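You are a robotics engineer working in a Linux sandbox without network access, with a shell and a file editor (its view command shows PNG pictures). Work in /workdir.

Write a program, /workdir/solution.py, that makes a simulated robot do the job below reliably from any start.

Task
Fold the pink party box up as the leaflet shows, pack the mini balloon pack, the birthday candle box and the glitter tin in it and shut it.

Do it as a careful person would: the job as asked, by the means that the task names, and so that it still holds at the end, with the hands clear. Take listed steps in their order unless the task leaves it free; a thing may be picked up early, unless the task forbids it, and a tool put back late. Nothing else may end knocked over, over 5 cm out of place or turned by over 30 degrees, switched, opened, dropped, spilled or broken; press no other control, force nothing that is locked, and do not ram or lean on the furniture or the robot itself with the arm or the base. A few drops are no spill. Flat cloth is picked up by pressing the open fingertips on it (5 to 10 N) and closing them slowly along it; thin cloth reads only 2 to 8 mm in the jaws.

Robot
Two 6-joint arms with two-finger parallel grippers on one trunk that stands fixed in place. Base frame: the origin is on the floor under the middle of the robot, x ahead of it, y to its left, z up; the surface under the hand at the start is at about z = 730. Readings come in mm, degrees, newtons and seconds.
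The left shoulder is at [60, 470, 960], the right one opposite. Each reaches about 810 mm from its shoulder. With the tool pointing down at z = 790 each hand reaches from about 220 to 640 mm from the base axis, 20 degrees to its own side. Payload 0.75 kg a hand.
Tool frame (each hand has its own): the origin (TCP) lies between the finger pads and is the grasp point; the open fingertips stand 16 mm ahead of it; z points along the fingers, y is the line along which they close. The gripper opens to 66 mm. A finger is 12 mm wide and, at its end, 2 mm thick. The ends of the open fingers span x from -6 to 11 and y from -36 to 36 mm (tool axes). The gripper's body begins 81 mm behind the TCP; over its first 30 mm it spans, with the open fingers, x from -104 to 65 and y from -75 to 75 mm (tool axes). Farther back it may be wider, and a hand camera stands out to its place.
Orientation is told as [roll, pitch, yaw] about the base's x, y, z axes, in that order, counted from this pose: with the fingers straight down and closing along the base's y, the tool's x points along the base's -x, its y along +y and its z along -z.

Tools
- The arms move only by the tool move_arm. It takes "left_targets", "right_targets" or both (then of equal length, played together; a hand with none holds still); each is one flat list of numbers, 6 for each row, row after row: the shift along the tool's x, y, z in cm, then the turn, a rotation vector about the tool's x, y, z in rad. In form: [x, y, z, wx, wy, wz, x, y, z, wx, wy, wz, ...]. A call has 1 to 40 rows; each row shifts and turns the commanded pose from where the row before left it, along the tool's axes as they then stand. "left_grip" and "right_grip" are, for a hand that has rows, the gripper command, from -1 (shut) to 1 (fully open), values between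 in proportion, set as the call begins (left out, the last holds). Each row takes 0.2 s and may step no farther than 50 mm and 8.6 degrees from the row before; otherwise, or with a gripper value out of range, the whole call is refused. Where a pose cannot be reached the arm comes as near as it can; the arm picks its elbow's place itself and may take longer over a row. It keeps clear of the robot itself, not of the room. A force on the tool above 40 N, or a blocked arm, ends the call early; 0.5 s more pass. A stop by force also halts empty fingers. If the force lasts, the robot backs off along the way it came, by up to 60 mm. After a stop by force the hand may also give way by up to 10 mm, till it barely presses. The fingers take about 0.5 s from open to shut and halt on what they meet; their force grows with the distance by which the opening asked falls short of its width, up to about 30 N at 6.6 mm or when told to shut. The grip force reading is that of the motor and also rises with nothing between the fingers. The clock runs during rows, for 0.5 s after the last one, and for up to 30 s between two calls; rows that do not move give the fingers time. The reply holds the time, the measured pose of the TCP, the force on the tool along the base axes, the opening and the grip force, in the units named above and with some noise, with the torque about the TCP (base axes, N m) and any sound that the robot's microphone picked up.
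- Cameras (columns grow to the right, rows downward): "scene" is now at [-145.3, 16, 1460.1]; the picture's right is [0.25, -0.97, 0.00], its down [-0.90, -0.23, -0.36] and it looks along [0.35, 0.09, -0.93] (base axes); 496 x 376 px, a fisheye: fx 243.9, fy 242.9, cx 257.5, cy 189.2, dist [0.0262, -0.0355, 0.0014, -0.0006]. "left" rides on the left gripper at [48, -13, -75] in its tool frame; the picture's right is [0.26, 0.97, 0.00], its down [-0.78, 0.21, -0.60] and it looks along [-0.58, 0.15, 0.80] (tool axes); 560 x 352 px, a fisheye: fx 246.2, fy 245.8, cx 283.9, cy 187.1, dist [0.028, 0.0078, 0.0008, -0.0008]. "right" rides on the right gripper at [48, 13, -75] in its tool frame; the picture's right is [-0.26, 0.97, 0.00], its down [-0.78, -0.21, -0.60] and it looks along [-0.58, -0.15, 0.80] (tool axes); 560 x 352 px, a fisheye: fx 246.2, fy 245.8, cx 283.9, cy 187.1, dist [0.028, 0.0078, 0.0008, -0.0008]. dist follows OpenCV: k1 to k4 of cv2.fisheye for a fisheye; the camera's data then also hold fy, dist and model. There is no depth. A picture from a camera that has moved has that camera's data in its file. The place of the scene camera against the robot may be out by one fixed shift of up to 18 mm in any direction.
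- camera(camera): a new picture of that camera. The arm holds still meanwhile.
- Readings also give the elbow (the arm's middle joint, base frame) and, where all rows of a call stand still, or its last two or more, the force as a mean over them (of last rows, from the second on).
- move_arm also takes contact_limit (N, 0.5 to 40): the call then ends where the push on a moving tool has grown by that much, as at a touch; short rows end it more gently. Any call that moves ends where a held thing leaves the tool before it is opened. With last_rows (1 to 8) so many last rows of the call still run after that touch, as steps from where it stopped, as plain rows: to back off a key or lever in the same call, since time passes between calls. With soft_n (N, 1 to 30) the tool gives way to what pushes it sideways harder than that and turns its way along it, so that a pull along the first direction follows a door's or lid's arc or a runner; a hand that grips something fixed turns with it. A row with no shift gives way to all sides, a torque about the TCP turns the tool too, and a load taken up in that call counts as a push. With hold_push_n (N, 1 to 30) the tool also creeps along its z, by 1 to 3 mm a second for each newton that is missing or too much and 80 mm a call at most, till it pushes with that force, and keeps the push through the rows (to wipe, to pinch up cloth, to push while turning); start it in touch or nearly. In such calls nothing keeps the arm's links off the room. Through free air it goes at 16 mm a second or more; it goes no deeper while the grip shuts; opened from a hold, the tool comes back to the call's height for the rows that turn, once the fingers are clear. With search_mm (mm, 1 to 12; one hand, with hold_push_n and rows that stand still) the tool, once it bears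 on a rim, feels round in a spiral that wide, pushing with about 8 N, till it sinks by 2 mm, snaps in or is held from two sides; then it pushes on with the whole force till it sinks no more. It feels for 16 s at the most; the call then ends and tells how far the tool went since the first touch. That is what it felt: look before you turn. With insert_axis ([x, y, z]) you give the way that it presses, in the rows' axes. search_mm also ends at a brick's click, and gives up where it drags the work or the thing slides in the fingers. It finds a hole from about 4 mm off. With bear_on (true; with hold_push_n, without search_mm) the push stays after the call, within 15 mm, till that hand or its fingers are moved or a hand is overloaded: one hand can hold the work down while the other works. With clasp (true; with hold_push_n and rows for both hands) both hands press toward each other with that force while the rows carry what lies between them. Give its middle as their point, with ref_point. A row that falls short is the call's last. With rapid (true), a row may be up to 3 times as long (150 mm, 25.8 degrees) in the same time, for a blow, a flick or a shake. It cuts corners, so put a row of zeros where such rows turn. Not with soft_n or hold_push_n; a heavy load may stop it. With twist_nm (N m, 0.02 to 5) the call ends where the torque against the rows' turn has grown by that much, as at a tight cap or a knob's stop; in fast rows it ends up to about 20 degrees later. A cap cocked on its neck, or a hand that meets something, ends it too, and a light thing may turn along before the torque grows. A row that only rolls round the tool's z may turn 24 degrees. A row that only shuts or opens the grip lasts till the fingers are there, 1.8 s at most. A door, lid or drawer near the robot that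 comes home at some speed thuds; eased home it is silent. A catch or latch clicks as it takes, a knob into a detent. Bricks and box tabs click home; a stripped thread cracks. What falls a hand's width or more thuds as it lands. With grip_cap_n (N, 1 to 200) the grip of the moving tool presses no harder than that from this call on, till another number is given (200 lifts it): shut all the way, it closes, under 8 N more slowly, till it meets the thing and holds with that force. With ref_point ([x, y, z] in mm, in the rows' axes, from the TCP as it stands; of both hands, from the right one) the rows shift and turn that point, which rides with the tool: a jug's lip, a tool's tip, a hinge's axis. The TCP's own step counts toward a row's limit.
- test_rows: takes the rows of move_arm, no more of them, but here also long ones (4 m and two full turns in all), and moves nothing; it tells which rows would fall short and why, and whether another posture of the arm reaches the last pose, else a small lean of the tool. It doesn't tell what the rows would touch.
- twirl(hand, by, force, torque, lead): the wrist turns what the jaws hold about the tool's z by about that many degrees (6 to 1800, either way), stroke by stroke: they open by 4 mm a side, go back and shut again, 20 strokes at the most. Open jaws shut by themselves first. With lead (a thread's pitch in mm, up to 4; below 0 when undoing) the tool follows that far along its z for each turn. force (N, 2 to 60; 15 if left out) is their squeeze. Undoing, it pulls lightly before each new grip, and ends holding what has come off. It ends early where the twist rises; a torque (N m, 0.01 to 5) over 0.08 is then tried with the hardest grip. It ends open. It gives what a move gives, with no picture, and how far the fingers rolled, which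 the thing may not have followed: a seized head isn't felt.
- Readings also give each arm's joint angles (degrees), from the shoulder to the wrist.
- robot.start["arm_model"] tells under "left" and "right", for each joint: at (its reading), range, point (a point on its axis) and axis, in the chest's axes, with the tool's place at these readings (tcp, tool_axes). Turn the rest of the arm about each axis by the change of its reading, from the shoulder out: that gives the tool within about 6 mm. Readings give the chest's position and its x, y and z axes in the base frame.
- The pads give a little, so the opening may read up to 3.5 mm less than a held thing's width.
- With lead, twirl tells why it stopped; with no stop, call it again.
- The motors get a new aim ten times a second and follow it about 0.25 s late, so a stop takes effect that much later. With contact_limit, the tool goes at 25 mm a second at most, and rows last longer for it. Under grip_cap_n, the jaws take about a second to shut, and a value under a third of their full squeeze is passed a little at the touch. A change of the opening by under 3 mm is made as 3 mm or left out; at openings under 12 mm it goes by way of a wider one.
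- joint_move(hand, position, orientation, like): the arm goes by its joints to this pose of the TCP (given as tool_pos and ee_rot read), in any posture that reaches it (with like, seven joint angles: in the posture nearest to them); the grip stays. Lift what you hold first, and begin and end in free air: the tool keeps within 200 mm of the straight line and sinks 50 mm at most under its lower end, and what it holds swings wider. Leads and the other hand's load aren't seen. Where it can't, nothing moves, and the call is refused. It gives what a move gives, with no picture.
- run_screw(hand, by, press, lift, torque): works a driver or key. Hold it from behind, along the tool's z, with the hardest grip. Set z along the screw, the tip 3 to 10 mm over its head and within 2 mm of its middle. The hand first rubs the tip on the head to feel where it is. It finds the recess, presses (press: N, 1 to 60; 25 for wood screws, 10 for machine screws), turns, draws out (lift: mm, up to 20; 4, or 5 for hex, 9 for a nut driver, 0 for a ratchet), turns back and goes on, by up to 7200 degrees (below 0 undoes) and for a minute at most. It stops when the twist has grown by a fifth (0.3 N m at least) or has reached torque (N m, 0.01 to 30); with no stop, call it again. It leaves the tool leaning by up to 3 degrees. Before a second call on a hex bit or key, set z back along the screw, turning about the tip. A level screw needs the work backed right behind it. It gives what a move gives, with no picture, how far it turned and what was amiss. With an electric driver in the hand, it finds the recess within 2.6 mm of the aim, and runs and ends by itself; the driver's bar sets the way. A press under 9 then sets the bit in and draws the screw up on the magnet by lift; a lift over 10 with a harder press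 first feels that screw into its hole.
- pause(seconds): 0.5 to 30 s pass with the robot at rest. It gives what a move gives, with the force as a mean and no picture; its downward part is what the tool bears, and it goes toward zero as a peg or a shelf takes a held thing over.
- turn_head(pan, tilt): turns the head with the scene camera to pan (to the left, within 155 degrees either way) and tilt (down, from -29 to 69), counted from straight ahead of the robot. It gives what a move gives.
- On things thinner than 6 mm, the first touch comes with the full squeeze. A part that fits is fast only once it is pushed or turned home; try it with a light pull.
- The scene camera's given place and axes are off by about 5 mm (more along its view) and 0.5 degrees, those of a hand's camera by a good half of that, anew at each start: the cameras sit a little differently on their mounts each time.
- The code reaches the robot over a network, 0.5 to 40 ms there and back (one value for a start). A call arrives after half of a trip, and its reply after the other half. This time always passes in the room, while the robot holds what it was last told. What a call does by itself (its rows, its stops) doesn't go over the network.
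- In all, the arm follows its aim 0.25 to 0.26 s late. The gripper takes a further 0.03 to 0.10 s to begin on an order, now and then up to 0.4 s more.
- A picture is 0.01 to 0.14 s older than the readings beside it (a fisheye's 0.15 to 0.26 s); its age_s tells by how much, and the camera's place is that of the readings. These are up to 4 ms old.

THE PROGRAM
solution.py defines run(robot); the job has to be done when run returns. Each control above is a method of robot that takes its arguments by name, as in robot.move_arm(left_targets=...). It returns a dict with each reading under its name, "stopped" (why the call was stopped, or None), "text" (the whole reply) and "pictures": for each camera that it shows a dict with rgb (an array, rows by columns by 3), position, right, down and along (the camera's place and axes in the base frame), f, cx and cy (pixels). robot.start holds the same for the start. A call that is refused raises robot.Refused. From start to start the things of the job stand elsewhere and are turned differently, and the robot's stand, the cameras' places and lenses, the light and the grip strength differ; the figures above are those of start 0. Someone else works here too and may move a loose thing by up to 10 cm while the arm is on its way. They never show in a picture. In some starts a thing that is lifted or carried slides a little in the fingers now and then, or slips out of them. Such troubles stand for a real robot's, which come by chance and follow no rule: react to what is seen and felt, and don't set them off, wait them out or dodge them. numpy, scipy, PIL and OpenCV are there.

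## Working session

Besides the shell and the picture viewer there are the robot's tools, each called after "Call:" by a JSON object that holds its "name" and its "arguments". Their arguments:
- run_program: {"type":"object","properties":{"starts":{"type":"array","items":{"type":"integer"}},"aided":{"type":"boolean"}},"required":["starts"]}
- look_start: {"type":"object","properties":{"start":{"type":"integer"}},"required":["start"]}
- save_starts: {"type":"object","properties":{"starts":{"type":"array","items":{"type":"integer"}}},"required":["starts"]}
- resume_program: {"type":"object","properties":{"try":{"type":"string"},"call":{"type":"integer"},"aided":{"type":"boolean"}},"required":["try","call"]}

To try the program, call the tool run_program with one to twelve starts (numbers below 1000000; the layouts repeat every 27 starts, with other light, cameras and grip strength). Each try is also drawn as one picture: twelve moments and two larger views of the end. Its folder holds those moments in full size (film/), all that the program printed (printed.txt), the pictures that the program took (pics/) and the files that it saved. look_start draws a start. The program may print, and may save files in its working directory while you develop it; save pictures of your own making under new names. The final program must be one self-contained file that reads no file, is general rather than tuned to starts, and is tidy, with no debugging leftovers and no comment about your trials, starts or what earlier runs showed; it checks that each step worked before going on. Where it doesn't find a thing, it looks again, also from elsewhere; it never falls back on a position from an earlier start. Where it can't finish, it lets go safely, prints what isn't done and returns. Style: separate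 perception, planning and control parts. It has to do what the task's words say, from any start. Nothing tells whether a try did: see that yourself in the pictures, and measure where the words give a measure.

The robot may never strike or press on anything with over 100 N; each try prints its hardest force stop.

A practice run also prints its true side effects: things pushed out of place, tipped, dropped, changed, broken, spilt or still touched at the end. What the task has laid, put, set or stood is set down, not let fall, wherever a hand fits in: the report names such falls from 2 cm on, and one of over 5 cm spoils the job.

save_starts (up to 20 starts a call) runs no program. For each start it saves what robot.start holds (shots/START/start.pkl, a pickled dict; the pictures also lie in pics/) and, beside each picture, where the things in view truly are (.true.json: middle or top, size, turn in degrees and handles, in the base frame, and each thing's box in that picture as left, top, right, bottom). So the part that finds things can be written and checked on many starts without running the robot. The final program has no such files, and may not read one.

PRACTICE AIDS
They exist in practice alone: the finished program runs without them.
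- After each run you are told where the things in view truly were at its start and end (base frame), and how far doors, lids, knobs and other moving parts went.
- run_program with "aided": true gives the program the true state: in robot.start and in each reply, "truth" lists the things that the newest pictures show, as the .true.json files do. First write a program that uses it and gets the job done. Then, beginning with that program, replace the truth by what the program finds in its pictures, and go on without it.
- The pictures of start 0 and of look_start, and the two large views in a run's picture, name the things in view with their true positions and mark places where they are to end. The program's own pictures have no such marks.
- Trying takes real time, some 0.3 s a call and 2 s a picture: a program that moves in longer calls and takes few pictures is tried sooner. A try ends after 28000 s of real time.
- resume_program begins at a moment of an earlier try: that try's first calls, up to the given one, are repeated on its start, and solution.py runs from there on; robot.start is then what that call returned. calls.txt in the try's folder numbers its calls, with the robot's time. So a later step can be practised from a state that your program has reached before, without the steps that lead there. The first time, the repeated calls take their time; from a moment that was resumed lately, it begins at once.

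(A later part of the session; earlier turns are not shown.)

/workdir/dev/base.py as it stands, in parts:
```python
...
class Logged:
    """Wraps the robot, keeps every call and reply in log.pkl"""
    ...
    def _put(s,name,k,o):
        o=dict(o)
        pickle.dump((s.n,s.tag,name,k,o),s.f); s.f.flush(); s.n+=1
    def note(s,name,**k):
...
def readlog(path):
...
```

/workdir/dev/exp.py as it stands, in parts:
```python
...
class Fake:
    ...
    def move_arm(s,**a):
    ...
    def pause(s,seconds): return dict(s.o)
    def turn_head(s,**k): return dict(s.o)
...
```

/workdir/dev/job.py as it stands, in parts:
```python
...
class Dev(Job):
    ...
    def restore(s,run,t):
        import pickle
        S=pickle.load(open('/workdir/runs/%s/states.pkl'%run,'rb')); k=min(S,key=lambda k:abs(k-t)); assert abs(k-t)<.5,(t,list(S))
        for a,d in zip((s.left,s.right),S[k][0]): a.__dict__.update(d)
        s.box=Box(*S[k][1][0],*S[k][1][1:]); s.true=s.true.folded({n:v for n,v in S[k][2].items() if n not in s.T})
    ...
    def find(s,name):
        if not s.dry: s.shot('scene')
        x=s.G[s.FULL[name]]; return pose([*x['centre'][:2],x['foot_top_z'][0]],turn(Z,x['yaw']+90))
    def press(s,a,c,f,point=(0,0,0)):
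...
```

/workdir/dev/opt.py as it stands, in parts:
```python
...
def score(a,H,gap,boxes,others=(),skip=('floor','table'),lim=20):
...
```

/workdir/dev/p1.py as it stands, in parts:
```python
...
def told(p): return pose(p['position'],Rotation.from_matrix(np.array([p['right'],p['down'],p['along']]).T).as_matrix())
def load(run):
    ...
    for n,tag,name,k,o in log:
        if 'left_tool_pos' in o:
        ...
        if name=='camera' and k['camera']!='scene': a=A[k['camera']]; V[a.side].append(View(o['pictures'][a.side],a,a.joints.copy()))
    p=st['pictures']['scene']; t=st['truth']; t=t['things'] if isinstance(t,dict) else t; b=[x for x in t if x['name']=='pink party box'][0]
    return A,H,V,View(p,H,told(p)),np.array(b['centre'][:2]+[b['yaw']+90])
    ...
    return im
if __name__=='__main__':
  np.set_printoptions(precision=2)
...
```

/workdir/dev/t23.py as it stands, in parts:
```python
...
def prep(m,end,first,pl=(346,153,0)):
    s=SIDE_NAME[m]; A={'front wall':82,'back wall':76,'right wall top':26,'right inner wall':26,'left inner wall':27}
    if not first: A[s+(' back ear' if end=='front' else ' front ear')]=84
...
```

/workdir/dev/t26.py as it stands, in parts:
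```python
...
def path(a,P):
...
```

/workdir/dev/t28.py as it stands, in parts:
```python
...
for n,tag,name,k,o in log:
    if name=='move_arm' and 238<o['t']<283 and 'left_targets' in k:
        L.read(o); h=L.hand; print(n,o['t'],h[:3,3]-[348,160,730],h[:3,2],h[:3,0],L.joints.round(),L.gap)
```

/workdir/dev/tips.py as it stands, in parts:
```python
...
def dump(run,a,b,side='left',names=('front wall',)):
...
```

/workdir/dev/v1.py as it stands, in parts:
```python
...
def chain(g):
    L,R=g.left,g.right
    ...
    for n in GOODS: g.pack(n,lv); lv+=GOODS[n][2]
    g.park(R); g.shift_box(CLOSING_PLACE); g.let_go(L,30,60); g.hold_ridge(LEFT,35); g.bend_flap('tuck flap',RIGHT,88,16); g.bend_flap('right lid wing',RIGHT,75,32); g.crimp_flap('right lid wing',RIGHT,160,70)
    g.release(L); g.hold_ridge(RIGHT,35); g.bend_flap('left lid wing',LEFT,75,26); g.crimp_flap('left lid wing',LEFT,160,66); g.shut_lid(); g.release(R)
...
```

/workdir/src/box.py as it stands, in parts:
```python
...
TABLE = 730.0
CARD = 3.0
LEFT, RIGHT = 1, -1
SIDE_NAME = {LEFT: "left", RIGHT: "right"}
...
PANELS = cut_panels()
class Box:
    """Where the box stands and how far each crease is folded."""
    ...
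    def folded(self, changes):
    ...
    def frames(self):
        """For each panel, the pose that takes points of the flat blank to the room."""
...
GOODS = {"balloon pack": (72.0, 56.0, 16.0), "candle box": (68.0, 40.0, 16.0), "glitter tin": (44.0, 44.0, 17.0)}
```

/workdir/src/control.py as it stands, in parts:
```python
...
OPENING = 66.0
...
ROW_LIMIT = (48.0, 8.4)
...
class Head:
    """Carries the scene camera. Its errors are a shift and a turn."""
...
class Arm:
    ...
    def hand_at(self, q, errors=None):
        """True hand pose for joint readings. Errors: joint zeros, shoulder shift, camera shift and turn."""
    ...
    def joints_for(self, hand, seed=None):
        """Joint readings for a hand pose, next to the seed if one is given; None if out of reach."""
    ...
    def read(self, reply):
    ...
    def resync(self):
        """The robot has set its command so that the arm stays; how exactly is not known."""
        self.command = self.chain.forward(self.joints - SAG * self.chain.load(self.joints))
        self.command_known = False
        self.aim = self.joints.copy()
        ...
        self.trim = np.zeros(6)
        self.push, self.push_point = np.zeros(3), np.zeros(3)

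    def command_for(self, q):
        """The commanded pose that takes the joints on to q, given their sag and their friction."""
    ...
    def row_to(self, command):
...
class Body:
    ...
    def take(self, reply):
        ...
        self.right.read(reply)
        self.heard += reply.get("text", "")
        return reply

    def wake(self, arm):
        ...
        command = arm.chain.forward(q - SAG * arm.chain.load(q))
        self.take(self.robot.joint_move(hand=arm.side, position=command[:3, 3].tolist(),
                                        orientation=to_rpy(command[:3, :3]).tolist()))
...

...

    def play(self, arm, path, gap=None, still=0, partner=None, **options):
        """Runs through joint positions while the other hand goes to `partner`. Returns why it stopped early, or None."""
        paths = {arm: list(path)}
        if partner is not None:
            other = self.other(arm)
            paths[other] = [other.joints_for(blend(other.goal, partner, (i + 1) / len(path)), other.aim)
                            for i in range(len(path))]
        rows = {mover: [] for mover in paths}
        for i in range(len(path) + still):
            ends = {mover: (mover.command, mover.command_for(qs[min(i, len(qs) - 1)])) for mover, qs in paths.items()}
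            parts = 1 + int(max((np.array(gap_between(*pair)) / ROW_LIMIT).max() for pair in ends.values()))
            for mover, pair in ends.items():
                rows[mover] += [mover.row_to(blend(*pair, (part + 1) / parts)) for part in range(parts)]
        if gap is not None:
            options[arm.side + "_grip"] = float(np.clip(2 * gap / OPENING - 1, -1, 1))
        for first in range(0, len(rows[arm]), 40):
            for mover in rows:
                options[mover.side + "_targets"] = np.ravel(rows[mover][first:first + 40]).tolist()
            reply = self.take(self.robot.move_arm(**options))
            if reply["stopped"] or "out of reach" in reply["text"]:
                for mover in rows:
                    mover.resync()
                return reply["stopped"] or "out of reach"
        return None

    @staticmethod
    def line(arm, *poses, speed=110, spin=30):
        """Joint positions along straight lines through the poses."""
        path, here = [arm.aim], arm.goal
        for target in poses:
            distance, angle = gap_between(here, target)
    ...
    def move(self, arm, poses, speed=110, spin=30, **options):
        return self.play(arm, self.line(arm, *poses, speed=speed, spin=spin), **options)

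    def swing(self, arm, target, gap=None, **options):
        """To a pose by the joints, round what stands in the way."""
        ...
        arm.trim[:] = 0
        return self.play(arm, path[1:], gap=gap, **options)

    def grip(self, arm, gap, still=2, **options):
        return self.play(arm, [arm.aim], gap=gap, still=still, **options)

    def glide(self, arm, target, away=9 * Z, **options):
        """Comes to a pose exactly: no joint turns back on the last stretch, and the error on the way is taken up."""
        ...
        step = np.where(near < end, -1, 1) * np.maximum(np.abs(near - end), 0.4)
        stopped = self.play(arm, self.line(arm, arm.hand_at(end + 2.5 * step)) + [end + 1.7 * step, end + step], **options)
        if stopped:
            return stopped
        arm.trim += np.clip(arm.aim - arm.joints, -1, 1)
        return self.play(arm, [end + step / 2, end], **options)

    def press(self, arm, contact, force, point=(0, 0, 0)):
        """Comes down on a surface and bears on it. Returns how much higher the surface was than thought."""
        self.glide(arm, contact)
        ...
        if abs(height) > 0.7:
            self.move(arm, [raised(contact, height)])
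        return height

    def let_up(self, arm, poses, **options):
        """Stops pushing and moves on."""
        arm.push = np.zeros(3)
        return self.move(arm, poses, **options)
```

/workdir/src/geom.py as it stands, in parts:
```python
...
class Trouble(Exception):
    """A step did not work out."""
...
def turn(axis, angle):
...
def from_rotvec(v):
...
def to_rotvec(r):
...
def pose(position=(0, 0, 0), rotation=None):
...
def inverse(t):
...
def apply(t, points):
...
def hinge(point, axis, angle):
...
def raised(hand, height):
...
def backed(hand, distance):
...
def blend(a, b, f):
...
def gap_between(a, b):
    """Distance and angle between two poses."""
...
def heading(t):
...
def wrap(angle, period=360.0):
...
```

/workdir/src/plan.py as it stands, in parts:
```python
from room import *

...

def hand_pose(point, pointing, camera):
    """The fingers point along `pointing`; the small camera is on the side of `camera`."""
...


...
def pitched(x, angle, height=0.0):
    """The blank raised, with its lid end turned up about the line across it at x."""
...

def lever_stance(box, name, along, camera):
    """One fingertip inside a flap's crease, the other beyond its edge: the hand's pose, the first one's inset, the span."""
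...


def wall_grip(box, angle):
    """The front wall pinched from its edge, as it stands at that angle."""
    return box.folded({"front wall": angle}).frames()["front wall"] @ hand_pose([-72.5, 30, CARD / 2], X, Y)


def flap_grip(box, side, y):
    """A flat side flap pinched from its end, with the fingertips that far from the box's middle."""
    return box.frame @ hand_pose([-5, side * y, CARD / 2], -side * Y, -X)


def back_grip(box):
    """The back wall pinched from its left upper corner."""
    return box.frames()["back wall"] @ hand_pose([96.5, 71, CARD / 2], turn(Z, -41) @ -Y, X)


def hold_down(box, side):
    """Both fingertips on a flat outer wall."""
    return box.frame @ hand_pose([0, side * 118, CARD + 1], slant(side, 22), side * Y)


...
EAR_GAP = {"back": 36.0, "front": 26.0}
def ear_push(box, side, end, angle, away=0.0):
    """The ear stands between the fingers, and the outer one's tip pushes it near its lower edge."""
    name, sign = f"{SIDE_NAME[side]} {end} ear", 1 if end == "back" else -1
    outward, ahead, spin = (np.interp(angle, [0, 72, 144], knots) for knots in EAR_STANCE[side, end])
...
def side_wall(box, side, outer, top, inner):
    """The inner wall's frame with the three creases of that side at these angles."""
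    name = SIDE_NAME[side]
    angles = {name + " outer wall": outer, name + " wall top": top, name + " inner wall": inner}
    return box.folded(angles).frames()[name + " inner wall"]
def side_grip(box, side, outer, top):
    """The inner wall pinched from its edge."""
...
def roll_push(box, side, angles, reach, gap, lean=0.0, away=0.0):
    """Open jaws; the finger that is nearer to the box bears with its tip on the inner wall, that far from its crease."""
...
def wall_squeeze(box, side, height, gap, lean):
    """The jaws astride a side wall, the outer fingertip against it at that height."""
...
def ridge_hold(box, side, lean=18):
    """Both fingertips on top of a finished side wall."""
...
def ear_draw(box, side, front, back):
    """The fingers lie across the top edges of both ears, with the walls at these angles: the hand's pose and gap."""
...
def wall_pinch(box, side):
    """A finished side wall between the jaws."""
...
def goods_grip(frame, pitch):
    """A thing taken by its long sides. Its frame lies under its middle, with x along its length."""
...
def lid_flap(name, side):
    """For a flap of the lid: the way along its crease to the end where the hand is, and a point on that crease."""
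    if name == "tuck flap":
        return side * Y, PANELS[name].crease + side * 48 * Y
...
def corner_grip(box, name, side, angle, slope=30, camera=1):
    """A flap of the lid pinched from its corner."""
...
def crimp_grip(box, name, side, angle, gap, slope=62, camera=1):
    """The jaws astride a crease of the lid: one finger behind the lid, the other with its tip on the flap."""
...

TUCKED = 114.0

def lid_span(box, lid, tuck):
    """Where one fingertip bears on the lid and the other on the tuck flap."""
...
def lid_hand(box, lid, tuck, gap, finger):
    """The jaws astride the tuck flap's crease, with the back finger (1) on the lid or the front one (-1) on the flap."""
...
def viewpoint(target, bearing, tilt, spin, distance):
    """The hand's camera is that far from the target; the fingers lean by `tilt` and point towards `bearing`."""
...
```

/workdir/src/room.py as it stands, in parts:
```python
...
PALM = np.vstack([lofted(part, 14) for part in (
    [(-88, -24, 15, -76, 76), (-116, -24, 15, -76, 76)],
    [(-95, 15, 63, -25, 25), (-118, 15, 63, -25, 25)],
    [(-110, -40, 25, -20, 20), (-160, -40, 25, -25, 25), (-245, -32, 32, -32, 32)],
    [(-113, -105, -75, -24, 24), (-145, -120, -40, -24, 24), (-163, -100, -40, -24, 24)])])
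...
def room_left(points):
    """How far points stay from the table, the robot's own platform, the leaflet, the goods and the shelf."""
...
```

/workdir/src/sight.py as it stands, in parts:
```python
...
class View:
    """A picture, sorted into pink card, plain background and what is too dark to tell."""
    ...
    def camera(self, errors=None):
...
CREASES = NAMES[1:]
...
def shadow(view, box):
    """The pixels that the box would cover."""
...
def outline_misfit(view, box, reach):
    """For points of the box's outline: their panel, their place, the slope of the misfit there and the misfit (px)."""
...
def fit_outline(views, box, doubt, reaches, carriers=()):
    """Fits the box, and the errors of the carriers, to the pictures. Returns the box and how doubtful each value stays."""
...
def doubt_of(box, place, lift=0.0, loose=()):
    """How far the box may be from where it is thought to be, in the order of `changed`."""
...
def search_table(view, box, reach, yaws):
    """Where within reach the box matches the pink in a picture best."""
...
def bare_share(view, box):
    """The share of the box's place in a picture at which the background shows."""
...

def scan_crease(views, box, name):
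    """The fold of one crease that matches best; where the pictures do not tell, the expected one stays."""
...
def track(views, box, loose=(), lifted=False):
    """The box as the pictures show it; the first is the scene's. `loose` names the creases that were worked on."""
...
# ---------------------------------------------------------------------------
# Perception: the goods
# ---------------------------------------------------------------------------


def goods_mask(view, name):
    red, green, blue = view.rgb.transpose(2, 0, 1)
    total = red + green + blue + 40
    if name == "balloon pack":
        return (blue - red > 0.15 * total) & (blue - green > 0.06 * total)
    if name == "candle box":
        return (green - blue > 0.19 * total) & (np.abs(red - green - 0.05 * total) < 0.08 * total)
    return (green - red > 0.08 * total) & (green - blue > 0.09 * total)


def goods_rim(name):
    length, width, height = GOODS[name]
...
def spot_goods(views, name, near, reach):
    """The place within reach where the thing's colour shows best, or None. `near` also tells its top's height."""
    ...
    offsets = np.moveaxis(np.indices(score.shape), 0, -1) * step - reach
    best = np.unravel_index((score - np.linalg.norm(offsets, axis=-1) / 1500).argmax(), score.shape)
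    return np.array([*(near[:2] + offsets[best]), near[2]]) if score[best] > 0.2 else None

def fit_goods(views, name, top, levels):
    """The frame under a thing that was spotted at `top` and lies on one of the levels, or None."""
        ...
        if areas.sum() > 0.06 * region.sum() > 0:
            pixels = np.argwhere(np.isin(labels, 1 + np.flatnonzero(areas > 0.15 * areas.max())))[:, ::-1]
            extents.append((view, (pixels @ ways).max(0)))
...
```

View /workdir/v/a.png

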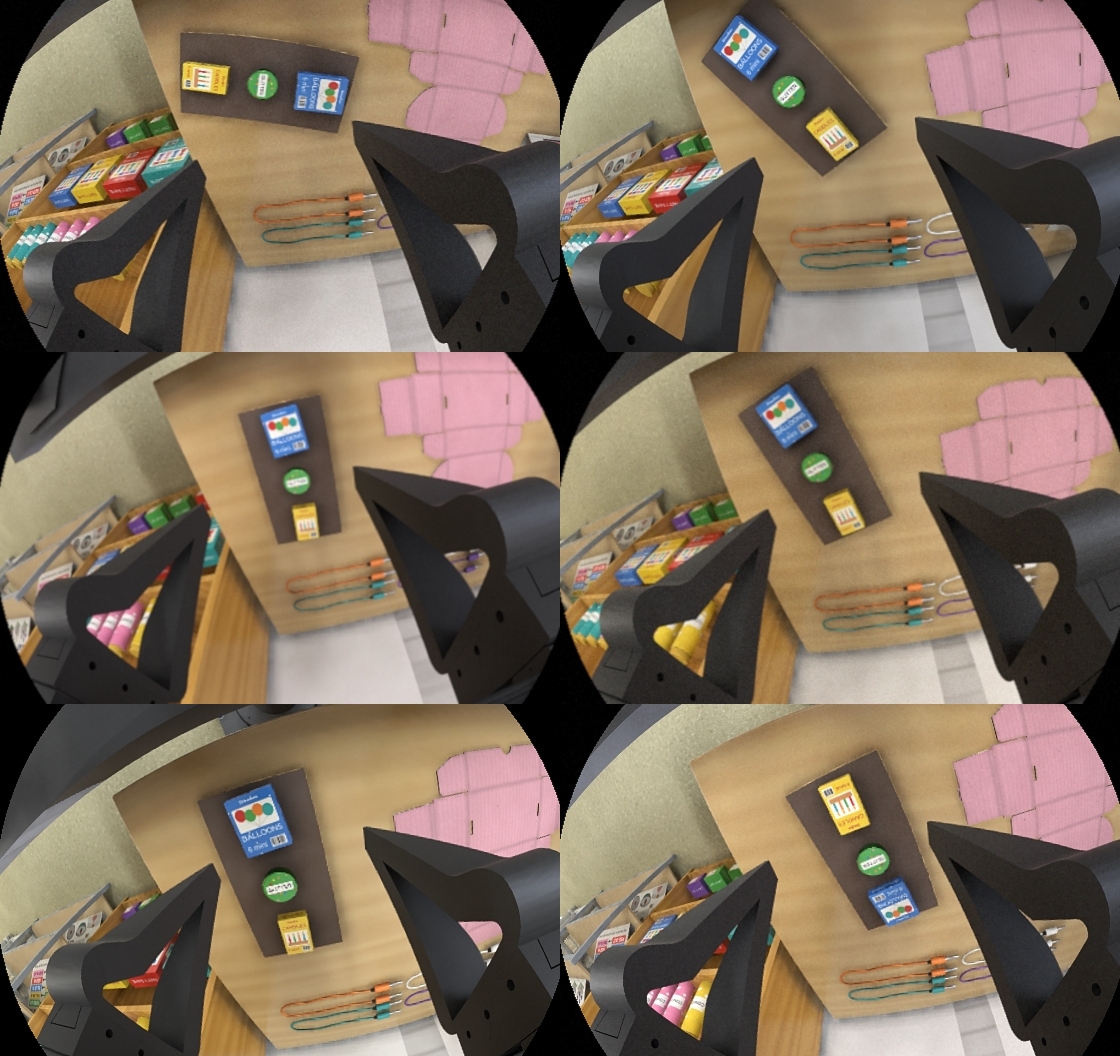

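```bash
cd /workdir && python3 - <<'E'
import re
s=open('src/sight.py').read()
a=s.index('def goods_mask'); b=s.index('def goods_rim')
s=s[:a]+'''def goods_mask(view, name):
    red, green, blue = view.rgb.transpose(2, 0, 1)
    total = red + green + blue + 40
    if name == "balloon pack":
        return (blue - red > 0.1 * total) & (blue - green > 0.04 * total)
    if name == "candle box":
        return (green - blue - 0.8 * np.abs(red - green) > 0.095 * total) & (red > green - 0.02 * total)
    return (green - red > 0.06 * total) & (green - blue > 0.07 * total)


'''+s[b:]
s=s.replace("areas > 0.15 * areas.max()","areas > 0.02 * areas.max() + 2")
s=s.replace("""    best = np.unravel_index((score - np.linalg.norm(offsets, axis=-1) / 1500).argmax(), score.shape)
""","""    score[near[1] + offsets[..., 1] < SHELF_SIDE] = 0
    best = np.unravel_index((score - np.linalg.norm(offsets, axis=-1) / 1500).argmax(), score.shape)
""")
s=s.replace('''# Perception: the goods
# ---------------------------------------------------------------------------
''','''# Perception: the goods
# ---------------------------------------------------------------------------

SHELF_SIDE = -330.0
''')
open('src/sight.py','w').write(s)
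E
sed -i '$d' dev/p4.py; python3 dev/p4.py
```

```text
0  [-4. -3. -2.] [-4. -5. -2.] [-1. -6.  0.] 0.1
1  [-5.  4. -1.] [ -6.   7. -14.] [-3.  2. -0.] 0.1
2  [-1. -2. -1.] [-16.  14.  88.] [ 1. -3.  0.] 0.1
3  [ 3. -2. -2.] [ 1. -3. -2.] [ 3. -0.  0.] 0.1
4  [-4.  2. -8.] [ -5.   0. -21.] [-1. -1.  0.] 0.1
5  [ 2.  2. -2.] [1. 1. 2.] [ 4.  0. -0.] 0.1
6  [-4.  1.  6.] [ 1. -1.  0.] [ 5. -2.  0.] 0.1
7  [-2.  2.  1.] [ -2.   1. -10.] [ 1. -2.  0.] 0.1
8  [-16.  -7.  87.] [-3. -9. -3.] [  1. -10.   0.] 0.1
9  [-4.  0. -0.] [-9. -2. -6.] [0. 0. 0.] 0.1
10  [-3. -0.  2.] [ 1.  0. -2.] [ 2. -1. -0.] 0.1
11  [ 1. -2.  2.] None [ 2. -1.  0.] 0.1
12  [1. 1. 0.] [ 1. -1.  2.] [ 4. -1.  0.] 0.1
13  [-3. -3.  1.] [-19.  -6.  88.] [ 1. -2.  0.] 0.1
14  [ 3. -2.  2.] [-14.  -4. -83.] [ 4. -1. -0.] 0.1
15  [ -6.   6. -10.] [ 0.  4. -5.] [ 0.  3. -0.] 0.1
16  [1. 5. 0.] [ 1.  5. -8.] [ 4.  5. -0.] 0.1
17  [ 1. -1. -3.] [ 2. -1. -9.] [ 5. -2.  0.] 0.1
18  [-8.  3.  7.] [-1.  4.  1.] [2. 2. 0.] 0.1
19  [ 0.  2. -3.] [ 1.  1. -8.] [ 4. -0. -0.] 0.1
20  [-1. -3. -0.] [-24.   6.  78.] [ 2. -2. -0.] 0.1
21  [-1.  7.  5.] [ 30.   6. -78.] [ 6.  5. -0.] 0.1
22  [-7.  5.  4.] [ 2.  3. -9.] [ 1. -0.  0.] 0.1
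23  [-2.  3.  1.] [-1.  0. -0.] [-0.  2. -0.] 0.1
24  [-15.  -5. -87.] [-1. -5. -1.] [ 4. -5.  0.] 0.1
25  [-15.   5. -84.] [ 3.  2. -2.] [5. 1. 0.] 0.1
26  [-3. -3.  7.] [ 2. -1. -2.] [ 3. -3. -0.] 0.1
```

```bash
cd /workdir && cat > dev/p7.py <<'E'
from p1 import *
import sys
A,H,V,S,true=load('006_start9')
b=search_table(S,Box(350,220,0),160,range(-48,49,4)); b,_=fit_outline([S],b,doubt_of(b,10),(20,10,4))
b,sd=fit_outline([S]+V['left']+V['right'],b,doubt_of(b,30),(45,35,25,15,8,5,4,3),[A['left'],A['right'],H])
pickle.dump((A['left'].errors,A['right'].errors,H.errors),open('dev/cal9.pkl','wb')); print(b.place,true,H.errors)
import glob
for r in sorted(glob.glob('runs/0[4-7]*')):
    try: L=readlog(r)
    except Exception as e: continue
    n=[k['cam'][0] for _,_,name,k,o in L if name=='note:shot' and 'box' in k]
    print(r[5:8],len(n),n.count('l'),n.count('r'),end=' | ')
E
python3 dev/p7.py
```

```text
[356.3 221.   -1.6] [358. 220.  -2.] [ -5.5   7.9 -10.   -0.4  -0.1  -0.3]
040 13 0 0 | 041 11 2 0 | 042 11 0 0 | 043 24 0 0 | 044 13 0 0 | 045 12 0 0 | 046 21 2 3 | 047 43 6 4 | 048 42 3 2 | 049 49 3 2 | 050 37 5 6 | 051 13 1 1 | 052 32 2 2 | 053 15 1 1 | 054 3 1 1 | 055 17 4 5 | 056 16 1 1 | 057 55 8 8 | 058 12 2 2 | 059 10 1 1 | 060 13 1 1 | 061 27 4 4 | 062 10 0 0 | 063 21 3 3 | 064 28 2 2 | 065 8 0 7 | 066 22 0 0 | 067 23 0 0 | 068 31 7 7 | 069 10 1 1 | 070 37 0 0 | 071 8 0 0 | 072 29 0 0 | 
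```

```bash
cd /workdir && cat > dev/p8.py <<'E'
from p1 import *
import sys
np.set_printoptions(precision=1)
eL,eR,eH=pickle.load(open('dev/cal9.pkl','rb'))
def groups(run):
    log=readlog('runs/%s_start9'%run); st=log[0][4]; A={s:Arm(st,s) for s in('left','right')}; H=Head(); A['left'].errors=eL; A['right'].errors=eR; H.errors=eH
    G=[]; cur=None
    for n,tag,name,k,o in log:
        if name in('move_arm','joint_move','pause'): cur=None
        if name=='camera': pic=o['pictures'][k['camera']]; t=o['truth']; t=t['things'] if isinstance(t,dict) else t; T={x['name'].replace('pink party ','').replace('box ',''):x for x in t}; num=n
        if name=='note:shot' and 'box' in k:
            if cur is None: cur=dict(V={},T={},n=num); G.append(cur)
            c=k['cam']; cur['V'][c]=View(pic,H,told(pic)) if c=='scene' else View(pic,A[c],k['joints'][c]); cur['T'].update(T); cur['box']=Box(*k['box'][0],k['box'][1])
    return [g for g in G if 'scene' in g['V'] and g['T'].get('box',{}).get('tilt',9)<2]
def sh(n): return ''.join(w[0] for w in n.split())+('g' if 'wing' in n else '')
if __name__=='__main__':
  rng=np.random.default_rng(0)
  for run in sys.argv[1:]:
    prev=None
    for g in groups(run):
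        t=g['box']; loose=[n for n in CREASES if prev and n in g['T'] and abs(t.angles[n]-prev.angles[n])>12][:3]; prev=t
        b=Box(*(t.place+rng.normal(0,1,3)*[4,4,2]),{n:a+rng.normal(0,12 if n in loose else 1.5 if abs(a)>4 else 0) for n,a in t.angles.items()})
        t0=time.time(); e=track([g['V'][c] for c in('scene','left','right') if c in g['V']],b,loose)
        print(run,g['n'],''.join(c[0] for c in g['V']),e.place-t.place-[-1.7,1,0],' '.join('%s %.0f%+.0f(%+.0f)'%(sh(n),t.angles[n],e.angles[n]-t.angles[n],b.angles[n]-t.angles[n]) for n in CREASES if n in loose or abs(e.angles[n]-t.angles[n])>5),'bare %.2f'%bare_share(g['V']['scene'],e),'%.1fs'%(time.time()-t0))
E
python3 dev/p8.py 047 063 070
```

```text
047 3 s [-0.9 -0.1 -0.1]  bare 0.01 0.0s
047 10 s [-1.2  0.7 -0.1]  bare 0.01 0.0s
047 15 s [-1.1  0.8 -0.1]  bare 0.01 0.0s
047 17 slr [-0.4  0.2 -0.3] lbe 20+2(-3) bare 0.01 0.1s
047 21 slr [-0.4  0.4 -0.1] lbe 50-3(-15) bare 0.01 0.1s
047 25 s [-1.1  0.6  0. ] lbe 82-1(-13) bare 0.02 0.0s
047 27 s [-1.1  0.7  0. ] lbe 110+1(+1) bare 0.02 0.0s
047 29 s [-1.1  0.9 -0.1] lbe 140-10(+5) bare 0.02 0.0s
047 32 slr [-0.3  0.3  0.1] lbe 84+1(+6) bare 0.01 0.1s
047 38 s [-1.1  0.3  0.1]  bare 0.01 0.0s
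047 40 sl [-0.3 -0.2 -0.2] lfe 22-22(-7) bare 0.01 0.1s
047 43 s [-0.7 -0.1 -0.1] lfe 58-0(-0) bare 0.01 0.0s
047 45 s [-0.8  0.1  0. ] lfe 87-14(-14) bare 0.01 0.0s
047 47 s [-0.8  0.6 -0. ] lfe 111+10(+10) lbe 96-2(+10) bare 0.01 0.1s
047 49 s [-0.9  0.7 -0.1]  bare 0.01 0.0s
047 52 slr [-0.2  0.3  0.2] lfe 72+3(+8) lbe 84+2(+9) bare 0.01 0.2s
047 58 s [-1.   1.1 -0. ]  bare 0.02 0.0s
047 60 s [-0.9  0.4  0.1] liw 42-3(+4) bare 0.02 0.0s
047 62 s [-1.   0.   0.2] liw 64-3(-11) bare 0.01 0.0s
047 66 s [ 3.   0.9 -2.5] lwt -1+48(-5) bare 0.01 0.0s
047 68 s [-0.8  0.7  0. ]  bare 0.01 0.0s
047 70 s [-0.9  1.   0. ]  bare 0.01 0.0s
047 72 sl [-0.6  0.7  0.1]  bare 0.01 0.0s
047 75 s [-1.   0.8 -0. ]  bare 0.01 0.0s
047 77 s [-1.1  0.5  0.1]  bare 0.01 0.0s
047 79 s [-1.   0.7 -0. ] fw 83-6(-6) bare 0.01 0.0s
047 81 s [-1.1  0.6  0. ]  bare 0.01 0.0s
047 83 s [-1.1  0.8 -0.1]  bare 0.01 0.0s
047 85 s [-1.1  0.6 -0. ]  bare 0.01 0.0s
063 8 s [-0.4  0.4 -0.2]  bare 0.01 0.0s
063 11 s [ 2.2 -2.8  0.2]  bare 0.01 0.0s
063 15 s [-0.8  0.7  0. ]  bare 0.01 0.0s
063 17 s [0.5 1.6 0.5] row 66-0(+11) rwt 34-8(-8) bare 0.02 0.0s
063 21 srl [0.4 0.3 0. ]  bare 0.01 0.1s
063 26 s [-0.9  1.7  0.3]  bare 0.01 0.0s
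063 31 slr [ 0.1 -0.6  0.3]  bare 0.01 0.1s
063 37 srl [-0.5 -0.8 -0.3] row 82-1(-16) rwt 86+19(+15) riw 27+5(+6) bare 0.02 0.2s
063 44 s [-1.5  1.1 -1.7] riw 64+5(+5) bare 0.05 0.0s
063 46 s [-0.9  1.1 -0.8] rwt 70-14(-14) riw 110-13(-13) bare 0.02 0.1s
063 49 s [-1.2  0.8 -1.1]  bare 0.02 0.0s
063 52 s [-0.8  0.5 -0.4]  bare 0.01 0.0s
070 3 s [-0.7  0.6 -0.2]  bare 0.09 0.1s
070 9 s [-0.9  0.7 -0.3]  bare 0.08 0.1s
070 14 s [-0.6  0.3 -0.3]  bare 0.08 0.1s
070 16 s [-1.  -0.   0.1] tf 84+6(-1) bare 0.09 0.1s
070 19 s [-0.6 -0.3  0.4] tf 41+4(-22) bare 0.10 0.1s
070 23 s [-0.8  0.2  0.2] tf 120-1(-5) bare 0.09 0.1s
070 27 s [-1.1  0.2  0.1] tf 172-44(-0) bare 0.09 0.1s
070 30 s [-0.7  0.4  0.2] tf 103-5(-11) bare 0.08 0.1s
070 35 s [-0.7 -0.1  0.3]  bare 0.08 0.1s
070 37 s [-0.9  0.5 -0.2] rlwg 75-14(-14) bare 0.10 0.1s
070 40 s [-0.7  0.2 -0.1] rlwg 36+0(-9) bare 0.08 0.1s
070 51 s [-0.4 -0.1  0.4] rlwg 97-11(-11) bare 0.10 0.1s
070 54 s [-1.1  1.   0.3]  bare 0.10 0.1s
070 60 s [-1.1  0.8  0. ]  bare 0.10 0.1s
070 65 s [-0.9  1.2 -0.2]  bare 0.09 0.1s
070 67 s [-0.8  1.  -0.1] llwg 74+3(-17) bare 0.10 0.1s
070 70 s [-0.4  1.3 -0.5] llwg 36+4(+27) bare 0.10 0.1s
070 74 s [ 0.1  1.9 -0.5] llwg 122+3(+4) bare 0.10 0.1s
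070 81 s [-0.8  1.  -0.3] llwg 95+1(+10) bare 0.10 0.1s
070 85 s [-1.   1.4  0.2] l 18-5(-5) bare 0.11 0.1s
070 87 s [-1.2  1.   0.3] l 40+11(+11) bare 0.09 0.1s
070 89 s [-0.9  1.8  0. ] l 57+3(+11) bare 0.07 0.1s
070 91 s [-0.6  0.4 -0.1]  bare 0.08 0.1s
070 93 s [-1.7  0.5 -0. ]  bare 0.08 0.1s
070 95 s [-1.1  0.8  0.6] bw 91-7(-2) bare 0.07 0.1s
070 99 s [-0.7  0.6  0.7] l 36-0(-14) bare 0.10 0.1s
```

```bash
cd /workdir && cat > dev/p9.py <<'E'
import sys; sys.path[:0]=['/workdir/dev','/workdir/src']
from base import readlog
import glob,re,collections
C=collections.Counter(); K=collections.Counter(); ex={}
for r in sorted(glob.glob('runs/0[2-7]*')):
    try: L=readlog(r)
    except Exception as e: continue
    for n,tag,name,k,o in L:
        if o.get('stopped'): C[re.sub(r'[-\d.]+','#',o['stopped'])[:150]]+=1
        for key in o:
            K[re.sub(r'[-\d.]+','#',key)]+=1; ex[re.sub(r'[-\d.]+','#',key)]=str(o[key])[:120]
for k,v in C.items(): print(v,k)
for k,v in K.items():
    if v<2000 and 'pic' not in k: print(v,k,'=',ex[k])
L=readlog('runs/072_start9')
print([(name,o.get('t'),o.get('taken')) for n,tag,name,k,o in L[:14] if 'note' not in name])
print([o for n,tag,name,k,o in L if name=='camera'][0]['pictures']['scene'].keys())
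E
python3 dev/p9.py; cat dev/rig.py | head -30; cat dev/opt.py; tail -3 runs/072_start9/calls.txt | cut -c1-200
```

```text
6 stopped in row # (left hand): the force on the tool passed its limit at # N (the readings are from after the stop); the commanded pose is now the meas
5 stopped in row # (left hand): the held thing left the tool; the commanded pose is now the measured one
5 stopped in row # (right hand): the force on the tool passed its limit at # N (the readings are from after the stop); the commanded pose is now the mea
53 arm_model = {'left': {'at': [38.2, 13.56, 0.0, 87.07, 0.05, 80.64, 37.98], 'range': [[-175.0, 175.0], [-104.0, 70.0], [0.0, 0.0], [2
799 taken = 
1397 left joints allow a turn about the tool's z of = [330.0, -20.0]
502 left_mean force = [0.71, -0.68, -5.13]
502 right_mean force = [6.67, 7.89, -3.71]
475 right joints allow a turn about the tool's z of = [240.0, -100.0]
4 left hand out of reach, approached as far as the arm can = row 1 (row 1: the arm would meet the robot's body; short by 23.0 mm and 0.0 degrees)
164 stops so far = 1, the hardest at 40 N
11 stopped in row # (left hand) = the force on the tool passed its limit at 40 N (the readings are from after the stop); the commanded pose is now the mea
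5 stopped in row # (right hand) = the force on the tool passed its limit at 40 N (the readings are from after the stop); the commanded pose is now the mea
4 heard = click
[('start', 472.6, ''), ('camera', None, ''), ('move_arm', 477.6, None), ('move_arm', 478.9, None), ('move_arm', 480.4, None), ('camera', None, ''), ('move_arm', 486.4, None), ('camera', None, ''), ('move_arm', 489.0, None), ('move_arm', 490.7, None), ('camera', None, '')]
dict_keys(['position', 'right', 'down', 'along', 'f', 'cx', 'cy', 'fy', 'dist', 'model', 'age_s', 'rgb'])
import sys; sys.path[:0]=['/workdir/dev','/workdir/src']
from exp import Logged,CAL,Fake,shots,readlog
from control import *
from plan import *
import clear
def short(n): return ''.join(w[0] for w in n.split()) if ' ' in n else n
class Rig(Body):
    """start-9 calibration + true state"""
    def __init__(s,robot,resumed=False):
        s.dry=isinstance(robot,Fake); s.T={}; s.last={}; super().__init__(Logged(robot))
        for a in(s.left,s.right): a.errors=np.array(CAL[a.side],float)
        s.box=None; s.truth(robot.start)
    def take(s,o):
        super().take(o); s.truth(o); s.last=o
        if o.get('stopped'): print('STOP',o['stopped'][:110])
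        t=o.get('text','')
        for w in('click','thud','crack','out of reach'):
            if w in t: print('HEARD',t[max(0,t.find(w)-40):t.find(w)+130].replace('\n',' '))
        return o
    def truth(s,o):
        if 'truth' not in o or (s.dry and s.box): return
        t=o['truth']; t=t['things'] if isinstance(t,dict) else t
        s.T={x['name'].replace('pink party ','').replace('box ',''):x for x in t}
        ang=dict(s.box.angles) if s.box else {}; ang.update({n:x['now'] for n,x in s.T.items() if n in PANELS})
        p=s.T['box']['centre'][:2]+[s.T['box']['yaw']+90] if 'box' in s.T else s.box.place
        N=[n for n in s.T if n in PANELS and 'ear' not in n and 'wing' not in n]
        def res(x):
            F=Box(*x,ang).frames(); return np.concatenate([(apply(F[n],PANELS[n].crease)-s.T[n]['pivot'])[:2] for n in N]+[(x-p)*[1,1,.5]])
        s.box=Box(*least_squares(res,np.array(p,float)).x,ang)
    def press(s,a,c,f,point=(0,0,0)):
from prims import *
def envd(a,q,gap):
    return [float(x) for x in env(a,q,gap).split()[1::2]]
def holder_pose(b,x,y,tilt,az,up,z=3):
    d=-(np.sin(np.radians(tilt))*(turn(Z,az)@X)+np.cos(np.radians(tilt))*Z)
    return b.frame@hand_pose([x,y,z],d,up*Z)
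def score(a,H,gap,boxes,others=(),skip=('floor','table'),lim=20):
    q=a.joints_for(H)
    if q is None: return None
    c={}
    for b in boxes:
        for k,v in clear.clearance(b,H,gap,lim).items():
            if k[0][0]=='f' and k[1] in skip: continue
            c[k]=min(v,c.get(k,99))
    d=min([clear.between(a,q,gap,o,qo,go) for o,qo,go in others]+[200])
    return min(list(c.values())+[lim]),c,d,q,envd(a,q,gap)
374 591.5 s move_arm
375 597.0 s pause
376 597.0 s camera
```

```bash
cd /workdir && cat > dev/p10.py <<'E'
import sys; sys.path[:0]=['/workdir/dev','/workdir/src']
from base import readlog
L=readlog('runs/072_start9')
for n,tag,name,k,o in L[-42:-12]:
    if 'truth' in o:
        t=o['truth']; ts=t.get('time_s') if isinstance(t,dict) else None; t=t['things'] if isinstance(t,dict) else t
        print(n,name,o.get('t'),ts,[x['now'] for x in t if x['name'].endswith('box lid')],list(o.get('pictures',{})))
E
python3 dev/p10.py; cat runs/072_start9/printed.txt | tail -5; ls runs/072_start9
```

```text
49 move_arm 554.5 None [-0.8] []
50 move_arm 556.0 None [-0.4] []
51 camera None None [-0.4] ['scene']
52 camera None None [-0.4] ['scene']
53 move_arm 564.7 None [-0.4] []
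54 move_arm 565.4 None [-0.4] []
55 move_arm 567.0 None [-0.4] []
56 move_arm 568.3 None [7.5] []
57 camera None None [7.5] ['scene']
58 move_arm 570.0 None [23.1] []
59 camera None None [23.2] ['scene']
60 move_arm 571.4 None [45.7] []
61 camera None None [45.8] ['scene']
62 move_arm 572.5 None [60.4] []
63 camera None None [60.4] ['scene']
64 move_arm 573.7 None [78.0] []
65 camera None None [78.0] ['scene']
66 move_arm 574.9 None [78.2] []
67 move_arm 576.2 None [78.2] []
68 camera None None [78.2] ['scene']
69 move_arm 577.5 None [89.0] []
70 camera None None [89.0] ['scene']
576s open [-43 22 65] e [2 2 -1] g66.0 F [6 -5 -2] lid=78 tf=98 [325 106 0] t0
578s down [-45 22 53] e [2 1 1] g65.7 F [2 1 5] lid=89 tf=90 [325 106 0] t0
579s press [-47 24 50] e [-0 3 -2] g66.0 F [1 -0 5] lid=92 tf=88 [325 106 0] t0
590s off [-48 21 132] e [-1 0 -0] g65.7 F [0 -0 -5] lid=92 tf=88 [325 106 1] t0
597s end [-48 20 133] e [-1 -1 1] g65.7 F [1 -1 -5] lid=92 tf=88 [325 106 1] t0
calls.txt
film
film.png
log.pkl
pics
printed.txt
solution.py
states.pkl
```

```bash
cd /workdir && cp -r src old/src_ctx10 && python3 - <<'E'
s=open('src/control.py').read()
a=s.index('    def play(self'); b=s.index('    @staticmethod\n    def line')
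s=s[:a]+'''    def play(self, arm, path, gap=None, still=0, partner=None, **options):
        """Runs through joint positions while the other hand goes to `partner`."""
        paths = {arm: list(path)}
        if partner is not None:
            other = self.other(arm)
            paths[other] = [other.joints_for(blend(other.goal, partner, (i + 1) / len(path)), other.aim)
                            for i in range(len(path))]
        rows = {mover: [] for mover in paths}
        for i in range(len(path) + still):
            ends = {mover: (mover.command, mover.command_for(qs[min(i, len(qs) - 1)])) for mover, qs in paths.items()}
            parts = 1 + int(max((np.array(gap_between(*pair)) / ROW_LIMIT).max() for pair in ends.values()))
            for mover, pair in ends.items():
                rows[mover] += [mover.row_to(blend(*pair, (part + 1) / parts)) for part in range(parts)]
        call = dict(options)
        if gap is not None:
            call[arm.side + "_grip"] = float(np.clip(2 * gap / OPENING - 1, -1, 1))
        for first in range(0, len(rows[arm]), 40):
            for mover in rows:
                call[mover.side + "_targets"] = np.ravel(rows[mover][first:first + 40]).tolist()
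            reply = self.take(self.robot.move_arm(**call))
            if not reply["stopped"] and "out of reach" not in reply["text"]:
                continue
            for mover in rows:
                mover.resync()
            if "left the tool" not in (reply["stopped"] or ""):
                raise Trouble(reply["stopped"] or f"the {arm.side} arm fell short")
            reached = np.abs(np.array(path) - arm.joints).max(1).argmin()
            return self.play(arm, path[reached:], gap, still, partner, **options)

'''+s[b:]
s=s.replace('''        self.heard += reply.get("text", "")
''','''        self.heard += str(reply.get("heard", ""))
''')
s=s.replace('''        stopped = self.play(arm, self.line(arm, arm.hand_at(end + 2.5 * step)) + [end + 1.7 * step, end + step], **options)
        if stopped:
            return stopped
        arm.trim += np.clip(arm.aim - arm.joints, -1, 1)
        return self.play(arm, [end + step / 2, end], **options)
''','''        self.play(arm, self.line(arm, arm.hand_at(end + 2.5 * step)) + [end + 1.7 * step, end + step], **options)
        arm.trim += np.clip(arm.aim - arm.joints, -1, 1)
        self.play(arm, [end + step / 2, end], **options)
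''')
for f in('self.play(arm, self.line(arm, *poses','self.play(arm, path[1:]','self.play(arm, [arm.aim], gap','self.move(arm, poses, **options)'):
    assert 'return '+f in s; s=s.replace('return '+f,f)
s=s.replace('''        """Comes down on a surface and bears on it. Returns how much higher the surface was than thought."""''','''        """Comes down on a surface and bears on it."""''').replace('''            self.move(arm, [raised(contact, height)])
        return height
''','''            self.move(arm, [raised(contact, height)])
''')
s+='''
    def wait(self, seconds):
        self.take(self.robot.pause(seconds=seconds))

    def arm_at(self, side):
        return self.left if side == LEFT else self.right

    def let_go(self, arm, gap=44, distance=70):
        here = arm.goal
        self.let_up(arm, [here, here, backed(here, distance)], gap=gap, grip_cap_n=200)

    def release(self, arm):
        """Takes away a hand that bears on something."""
        self.let_up(arm, [backed(arm.hand, 12), backed(arm.hand, 90)])

    def park(self, arm, **options):
        self.swing(arm, hand_pose(PARKING[arm.side], -Z, -X), **options)
'''
s=s.replace('from room import *','from plan import *')
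open('src/control.py','w').write(s)

s=open('src/plan.py').read()
s=s.replace('''    return box.frame @ hand_pose([-5, side * y, CARD / 2], -side * Y, -X)
''','''    return box.frames()[SIDE_NAME[side] + " outer wall"] @ hand_pose([-5, side * y, CARD / 2], -side * Y, -X)
''')
s=s.replace('TUCKED = 114.0','TUCKED = 121.0')
s=s.replace('''def lever_stance(''','''def drag_stance(box):
    """Both fingertips on the blank's floor, at the end of it where the hand has more room."""
    return max((box.frame @ hand_pose([x, 0, CARD + 1], -Z, -X) for x in (35, -30)),
               key=lambda hand: min(40, room_left(apply(hand, PALM))))


def lever_stance(''')
s=s.replace('''def hand_pose(point''','''PARKING = {"left": (330, 400, 1010), "right": (330, -150, 1000)}


def hand_pose(point''',1)
s+='''

# Hand poses from which the blank's pictures tell an arm's errors apart best.
CALIBRATION_POSES = {
    "left": [viewpoint([400, 230, TABLE], *stance) for stance in (
        (-30, 20, -90, 200), (-45, 20, -120, 200), (60, 45, 135, 240), (75, 35, -120, 200),
        (-180, 35, -45, 200), (60, 50, 15, 240), (-15, 30, 45, 200), (-75, 40, 150, 200))],
    "right": [viewpoint([370, 150, TABLE], *stance) for stance in (
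        (60, 40, -75, 240), (30, 25, 15, 200), (120, 55, -30, 280), (120, 45, 45, 240),
        (30, 25, -180, 200), (105, 35, -165, 200), (75, 40, 105, 240), (75, 55, -90, 240))],
}
SEARCH_POSES = [viewpoint([x, y, TABLE], 45, 10, 0, 300) for x, y in ((310, -130), (450, -180), (450, -30), (330, 60))]


def plan_grasp(arm, name, frame, spot):
    """The hand's poses for taking a thing and for setting it down, with the arm as little stretched as may be."""
    choices = []
    for pitch in (18, 22, 26, 30, 34):
        place = goods_grip(spot, pitch)
        end = arm.joints_for(place)
        for spin in np.arange(0, 360, 20) if name == "glitter tin" else (0, 180, -8, 8, 172, 188):
            pick = goods_grip(frame @ pose(rotation=turn(Z, spin)), pitch)
            q = arm.joints_for(pick)
            if q is None or end is None or arm.joints_for(raised(pick, 80), q) is None:
                continue
            crooked = 0 if name == "glitter tin" else abs(wrap(spin, 180))
            tight = max(0, 10 - room_left(apply(pick, PALM)))
            cost = pitch + crooked + 3 * tight + 2 * max(0, 42 - q[2]) + abs(q[5] - end[5]) / 60
            choices.append((cost, pick, place))
    if not choices:
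        raise Trouble(f"the {name} is out of reach")
    return min(choices, key=lambda choice: choice[0])[1:]
'''
open('src/plan.py','w').write(s)
E
cat > src/watch.py <<'E'
from control import *
from sight import *

# ---------------------------------------------------------------------------
# Looking: takes the pictures and keeps track of where things are
# ---------------------------------------------------------------------------

HEAD_POSES = ((10, 54), (30, 62), (-5, 62))
TABLE_MIDDLE = (350, 200, 0)
GOODS_MIDDLE = np.array([410, -120, TABLE + 25])
GOODS_LEVELS = (TABLE, TABLE + 9)


class Lookout(Body):

    def __init__(self, robot):
        super().__init__(robot)
        self.head = Head()
        self.box = Box(*TABLE_MIDDLE)

    def view(self, arm=None):
        """A picture from a hand's camera, or else from the scene camera."""
        name = arm.side if arm else "scene"
        if arm:
            self.wait(0.5)
        picture = self.robot.camera(camera=name)["pictures"][name]
        if arm:
            return View(picture, arm, arm.joints.copy())
        axes = np.array([picture["right"], picture["down"], picture["along"]]).T
        return View(picture, self.head, pose(picture["position"], Rotation.from_matrix(axes).as_matrix()))

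    def look(self, *arms, expected=(), lifted=False):
        """Sees where the box is now. `expected` tells how far the creases that were worked on should be folded."""
        views = [self.view()] + [self.view(arm) for arm in arms]
        self.box = track(views, self.box.folded(dict(expected)), list(expected), lifted)
        if not lifted and not shows(views, self.box):
            raise Trouble("the box is not where it was")

    def find_box(self):
        """Looks all over the table for the box, if need be with the head turned. Returns the picture that shows it."""
        for pan, tilt in HEAD_POSES:
            self.take(self.robot.turn_head(pan=pan, tilt=tilt))
            scene = self.view()
            box = search_table(scene, Box(*TABLE_MIDDLE, self.box.angles), 220, range(-72, 73, 4))
            box = fit_outline([scene], box, doubt_of(box, 10), (30, 20, 12, 8))[0]
            if shows([scene], box):
                self.box = box
                return scene
        raise Trouble("the box is not to be seen")

    def calibrate(self):
        """Pictures of the flat blank from many sides tell how far hands and cameras are from where they are read."""
        self.find_box()
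        self.park(self.right, gap=OPENING)
        for _ in range(3):
            before, views = self.box.place, []
            for arm in (self.left, self.right):
                for hand in CALIBRATION_POSES[arm.side]:
                    self.swing(arm, hand, gap=OPENING)
                    views.append(self.view(arm))
                self.park(arm)
            views.append(self.find_box())
            if np.abs(self.box.place - before).max() < 5:
                break
        carriers = [self.left, self.right, self.head]
        self.box = fit_outline(views, self.box, doubt_of(self.box, 30), (45, 35, 25, 15, 8, 5, 4, 3), carriers)[0]
        if sum(blur(view, self.box) > 0.8 for view in views) > 3:
            for carrier in carriers:
                carrier.errors[:] = 0
            raise Trouble("the cameras do not agree on the blank")

    def locate(self, name, views, near, reach, levels=GOODS_LEVELS):
        top = spot_goods(views, name, near, reach)
        return None if top is None else fit_goods(views, name, top, levels)

    def find(self, name):
        """The frame under one of the goods; the right hand looks from several places if the scene camera fails."""
        frame = self.locate(name, [self.view()], GOODS_MIDDLE, 260)
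        for hand in SEARCH_POSES:
            if frame is None:
                self.swing(self.right, hand, gap=OPENING)
                frame = self.locate(name, [self.view(), self.view(self.right)], GOODS_MIDDLE, 320)
        if frame is None:
            raise Trouble(f"the {name} is not to be seen")
        return frame
E
python3 - <<'E'
s=open('/workdir/src/sight.py').read()
s=s.replace('''def scan_crease(''','''def shows(views, box):
    """Whether the box is to be seen at that place in one of the pictures."""
    return any(view.card[shadow(view, box) > 0].sum() > 400 and bare_share(view, box) < 0.3 for view in views)


def blur(view, box):
    """How far the outline in a picture lies from the box's, as a rule (px)."""
    misfit = outline_misfit(view, box, 4)[3]
    return np.median(np.abs(misfit)) if len(misfit) > 20 else np.inf


def scan_crease(''')
open('/workdir/src/sight.py','w').write(s)
E
cat > src/steps.py <<'E'
from watch import *

# ---------------------------------------------------------------------------
# The job, step by step
# ---------------------------------------------------------------------------

WORKPLACE = np.array([350.0, 158.0, 0.0])
PACKING_PLACE = np.array([335.0, 106.0, 43.0])
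CLOSING_PLACE = np.array([315.0, 105.0, 0.0])
SETTING_TIME = 8.0
TABLE_FRICTION = 0.45


def side_creases(side):
    return [f"{SIDE_NAME[side]} {part}" for part in ("outer wall", "wall top", "inner wall")]


class Job(Lookout):

    def __init__(self, robot):
        super().__init__(robot)
        self.first_place = None
        self.locked = set()
        self.packed = []

    def approach(self, arm, plan, gap, lifted=False):
        """Takes the hand to the pose that `plan` gives for the box, and on if the box then shows elsewhere."""
        for _ in range(3):
            target = plan(self.box)
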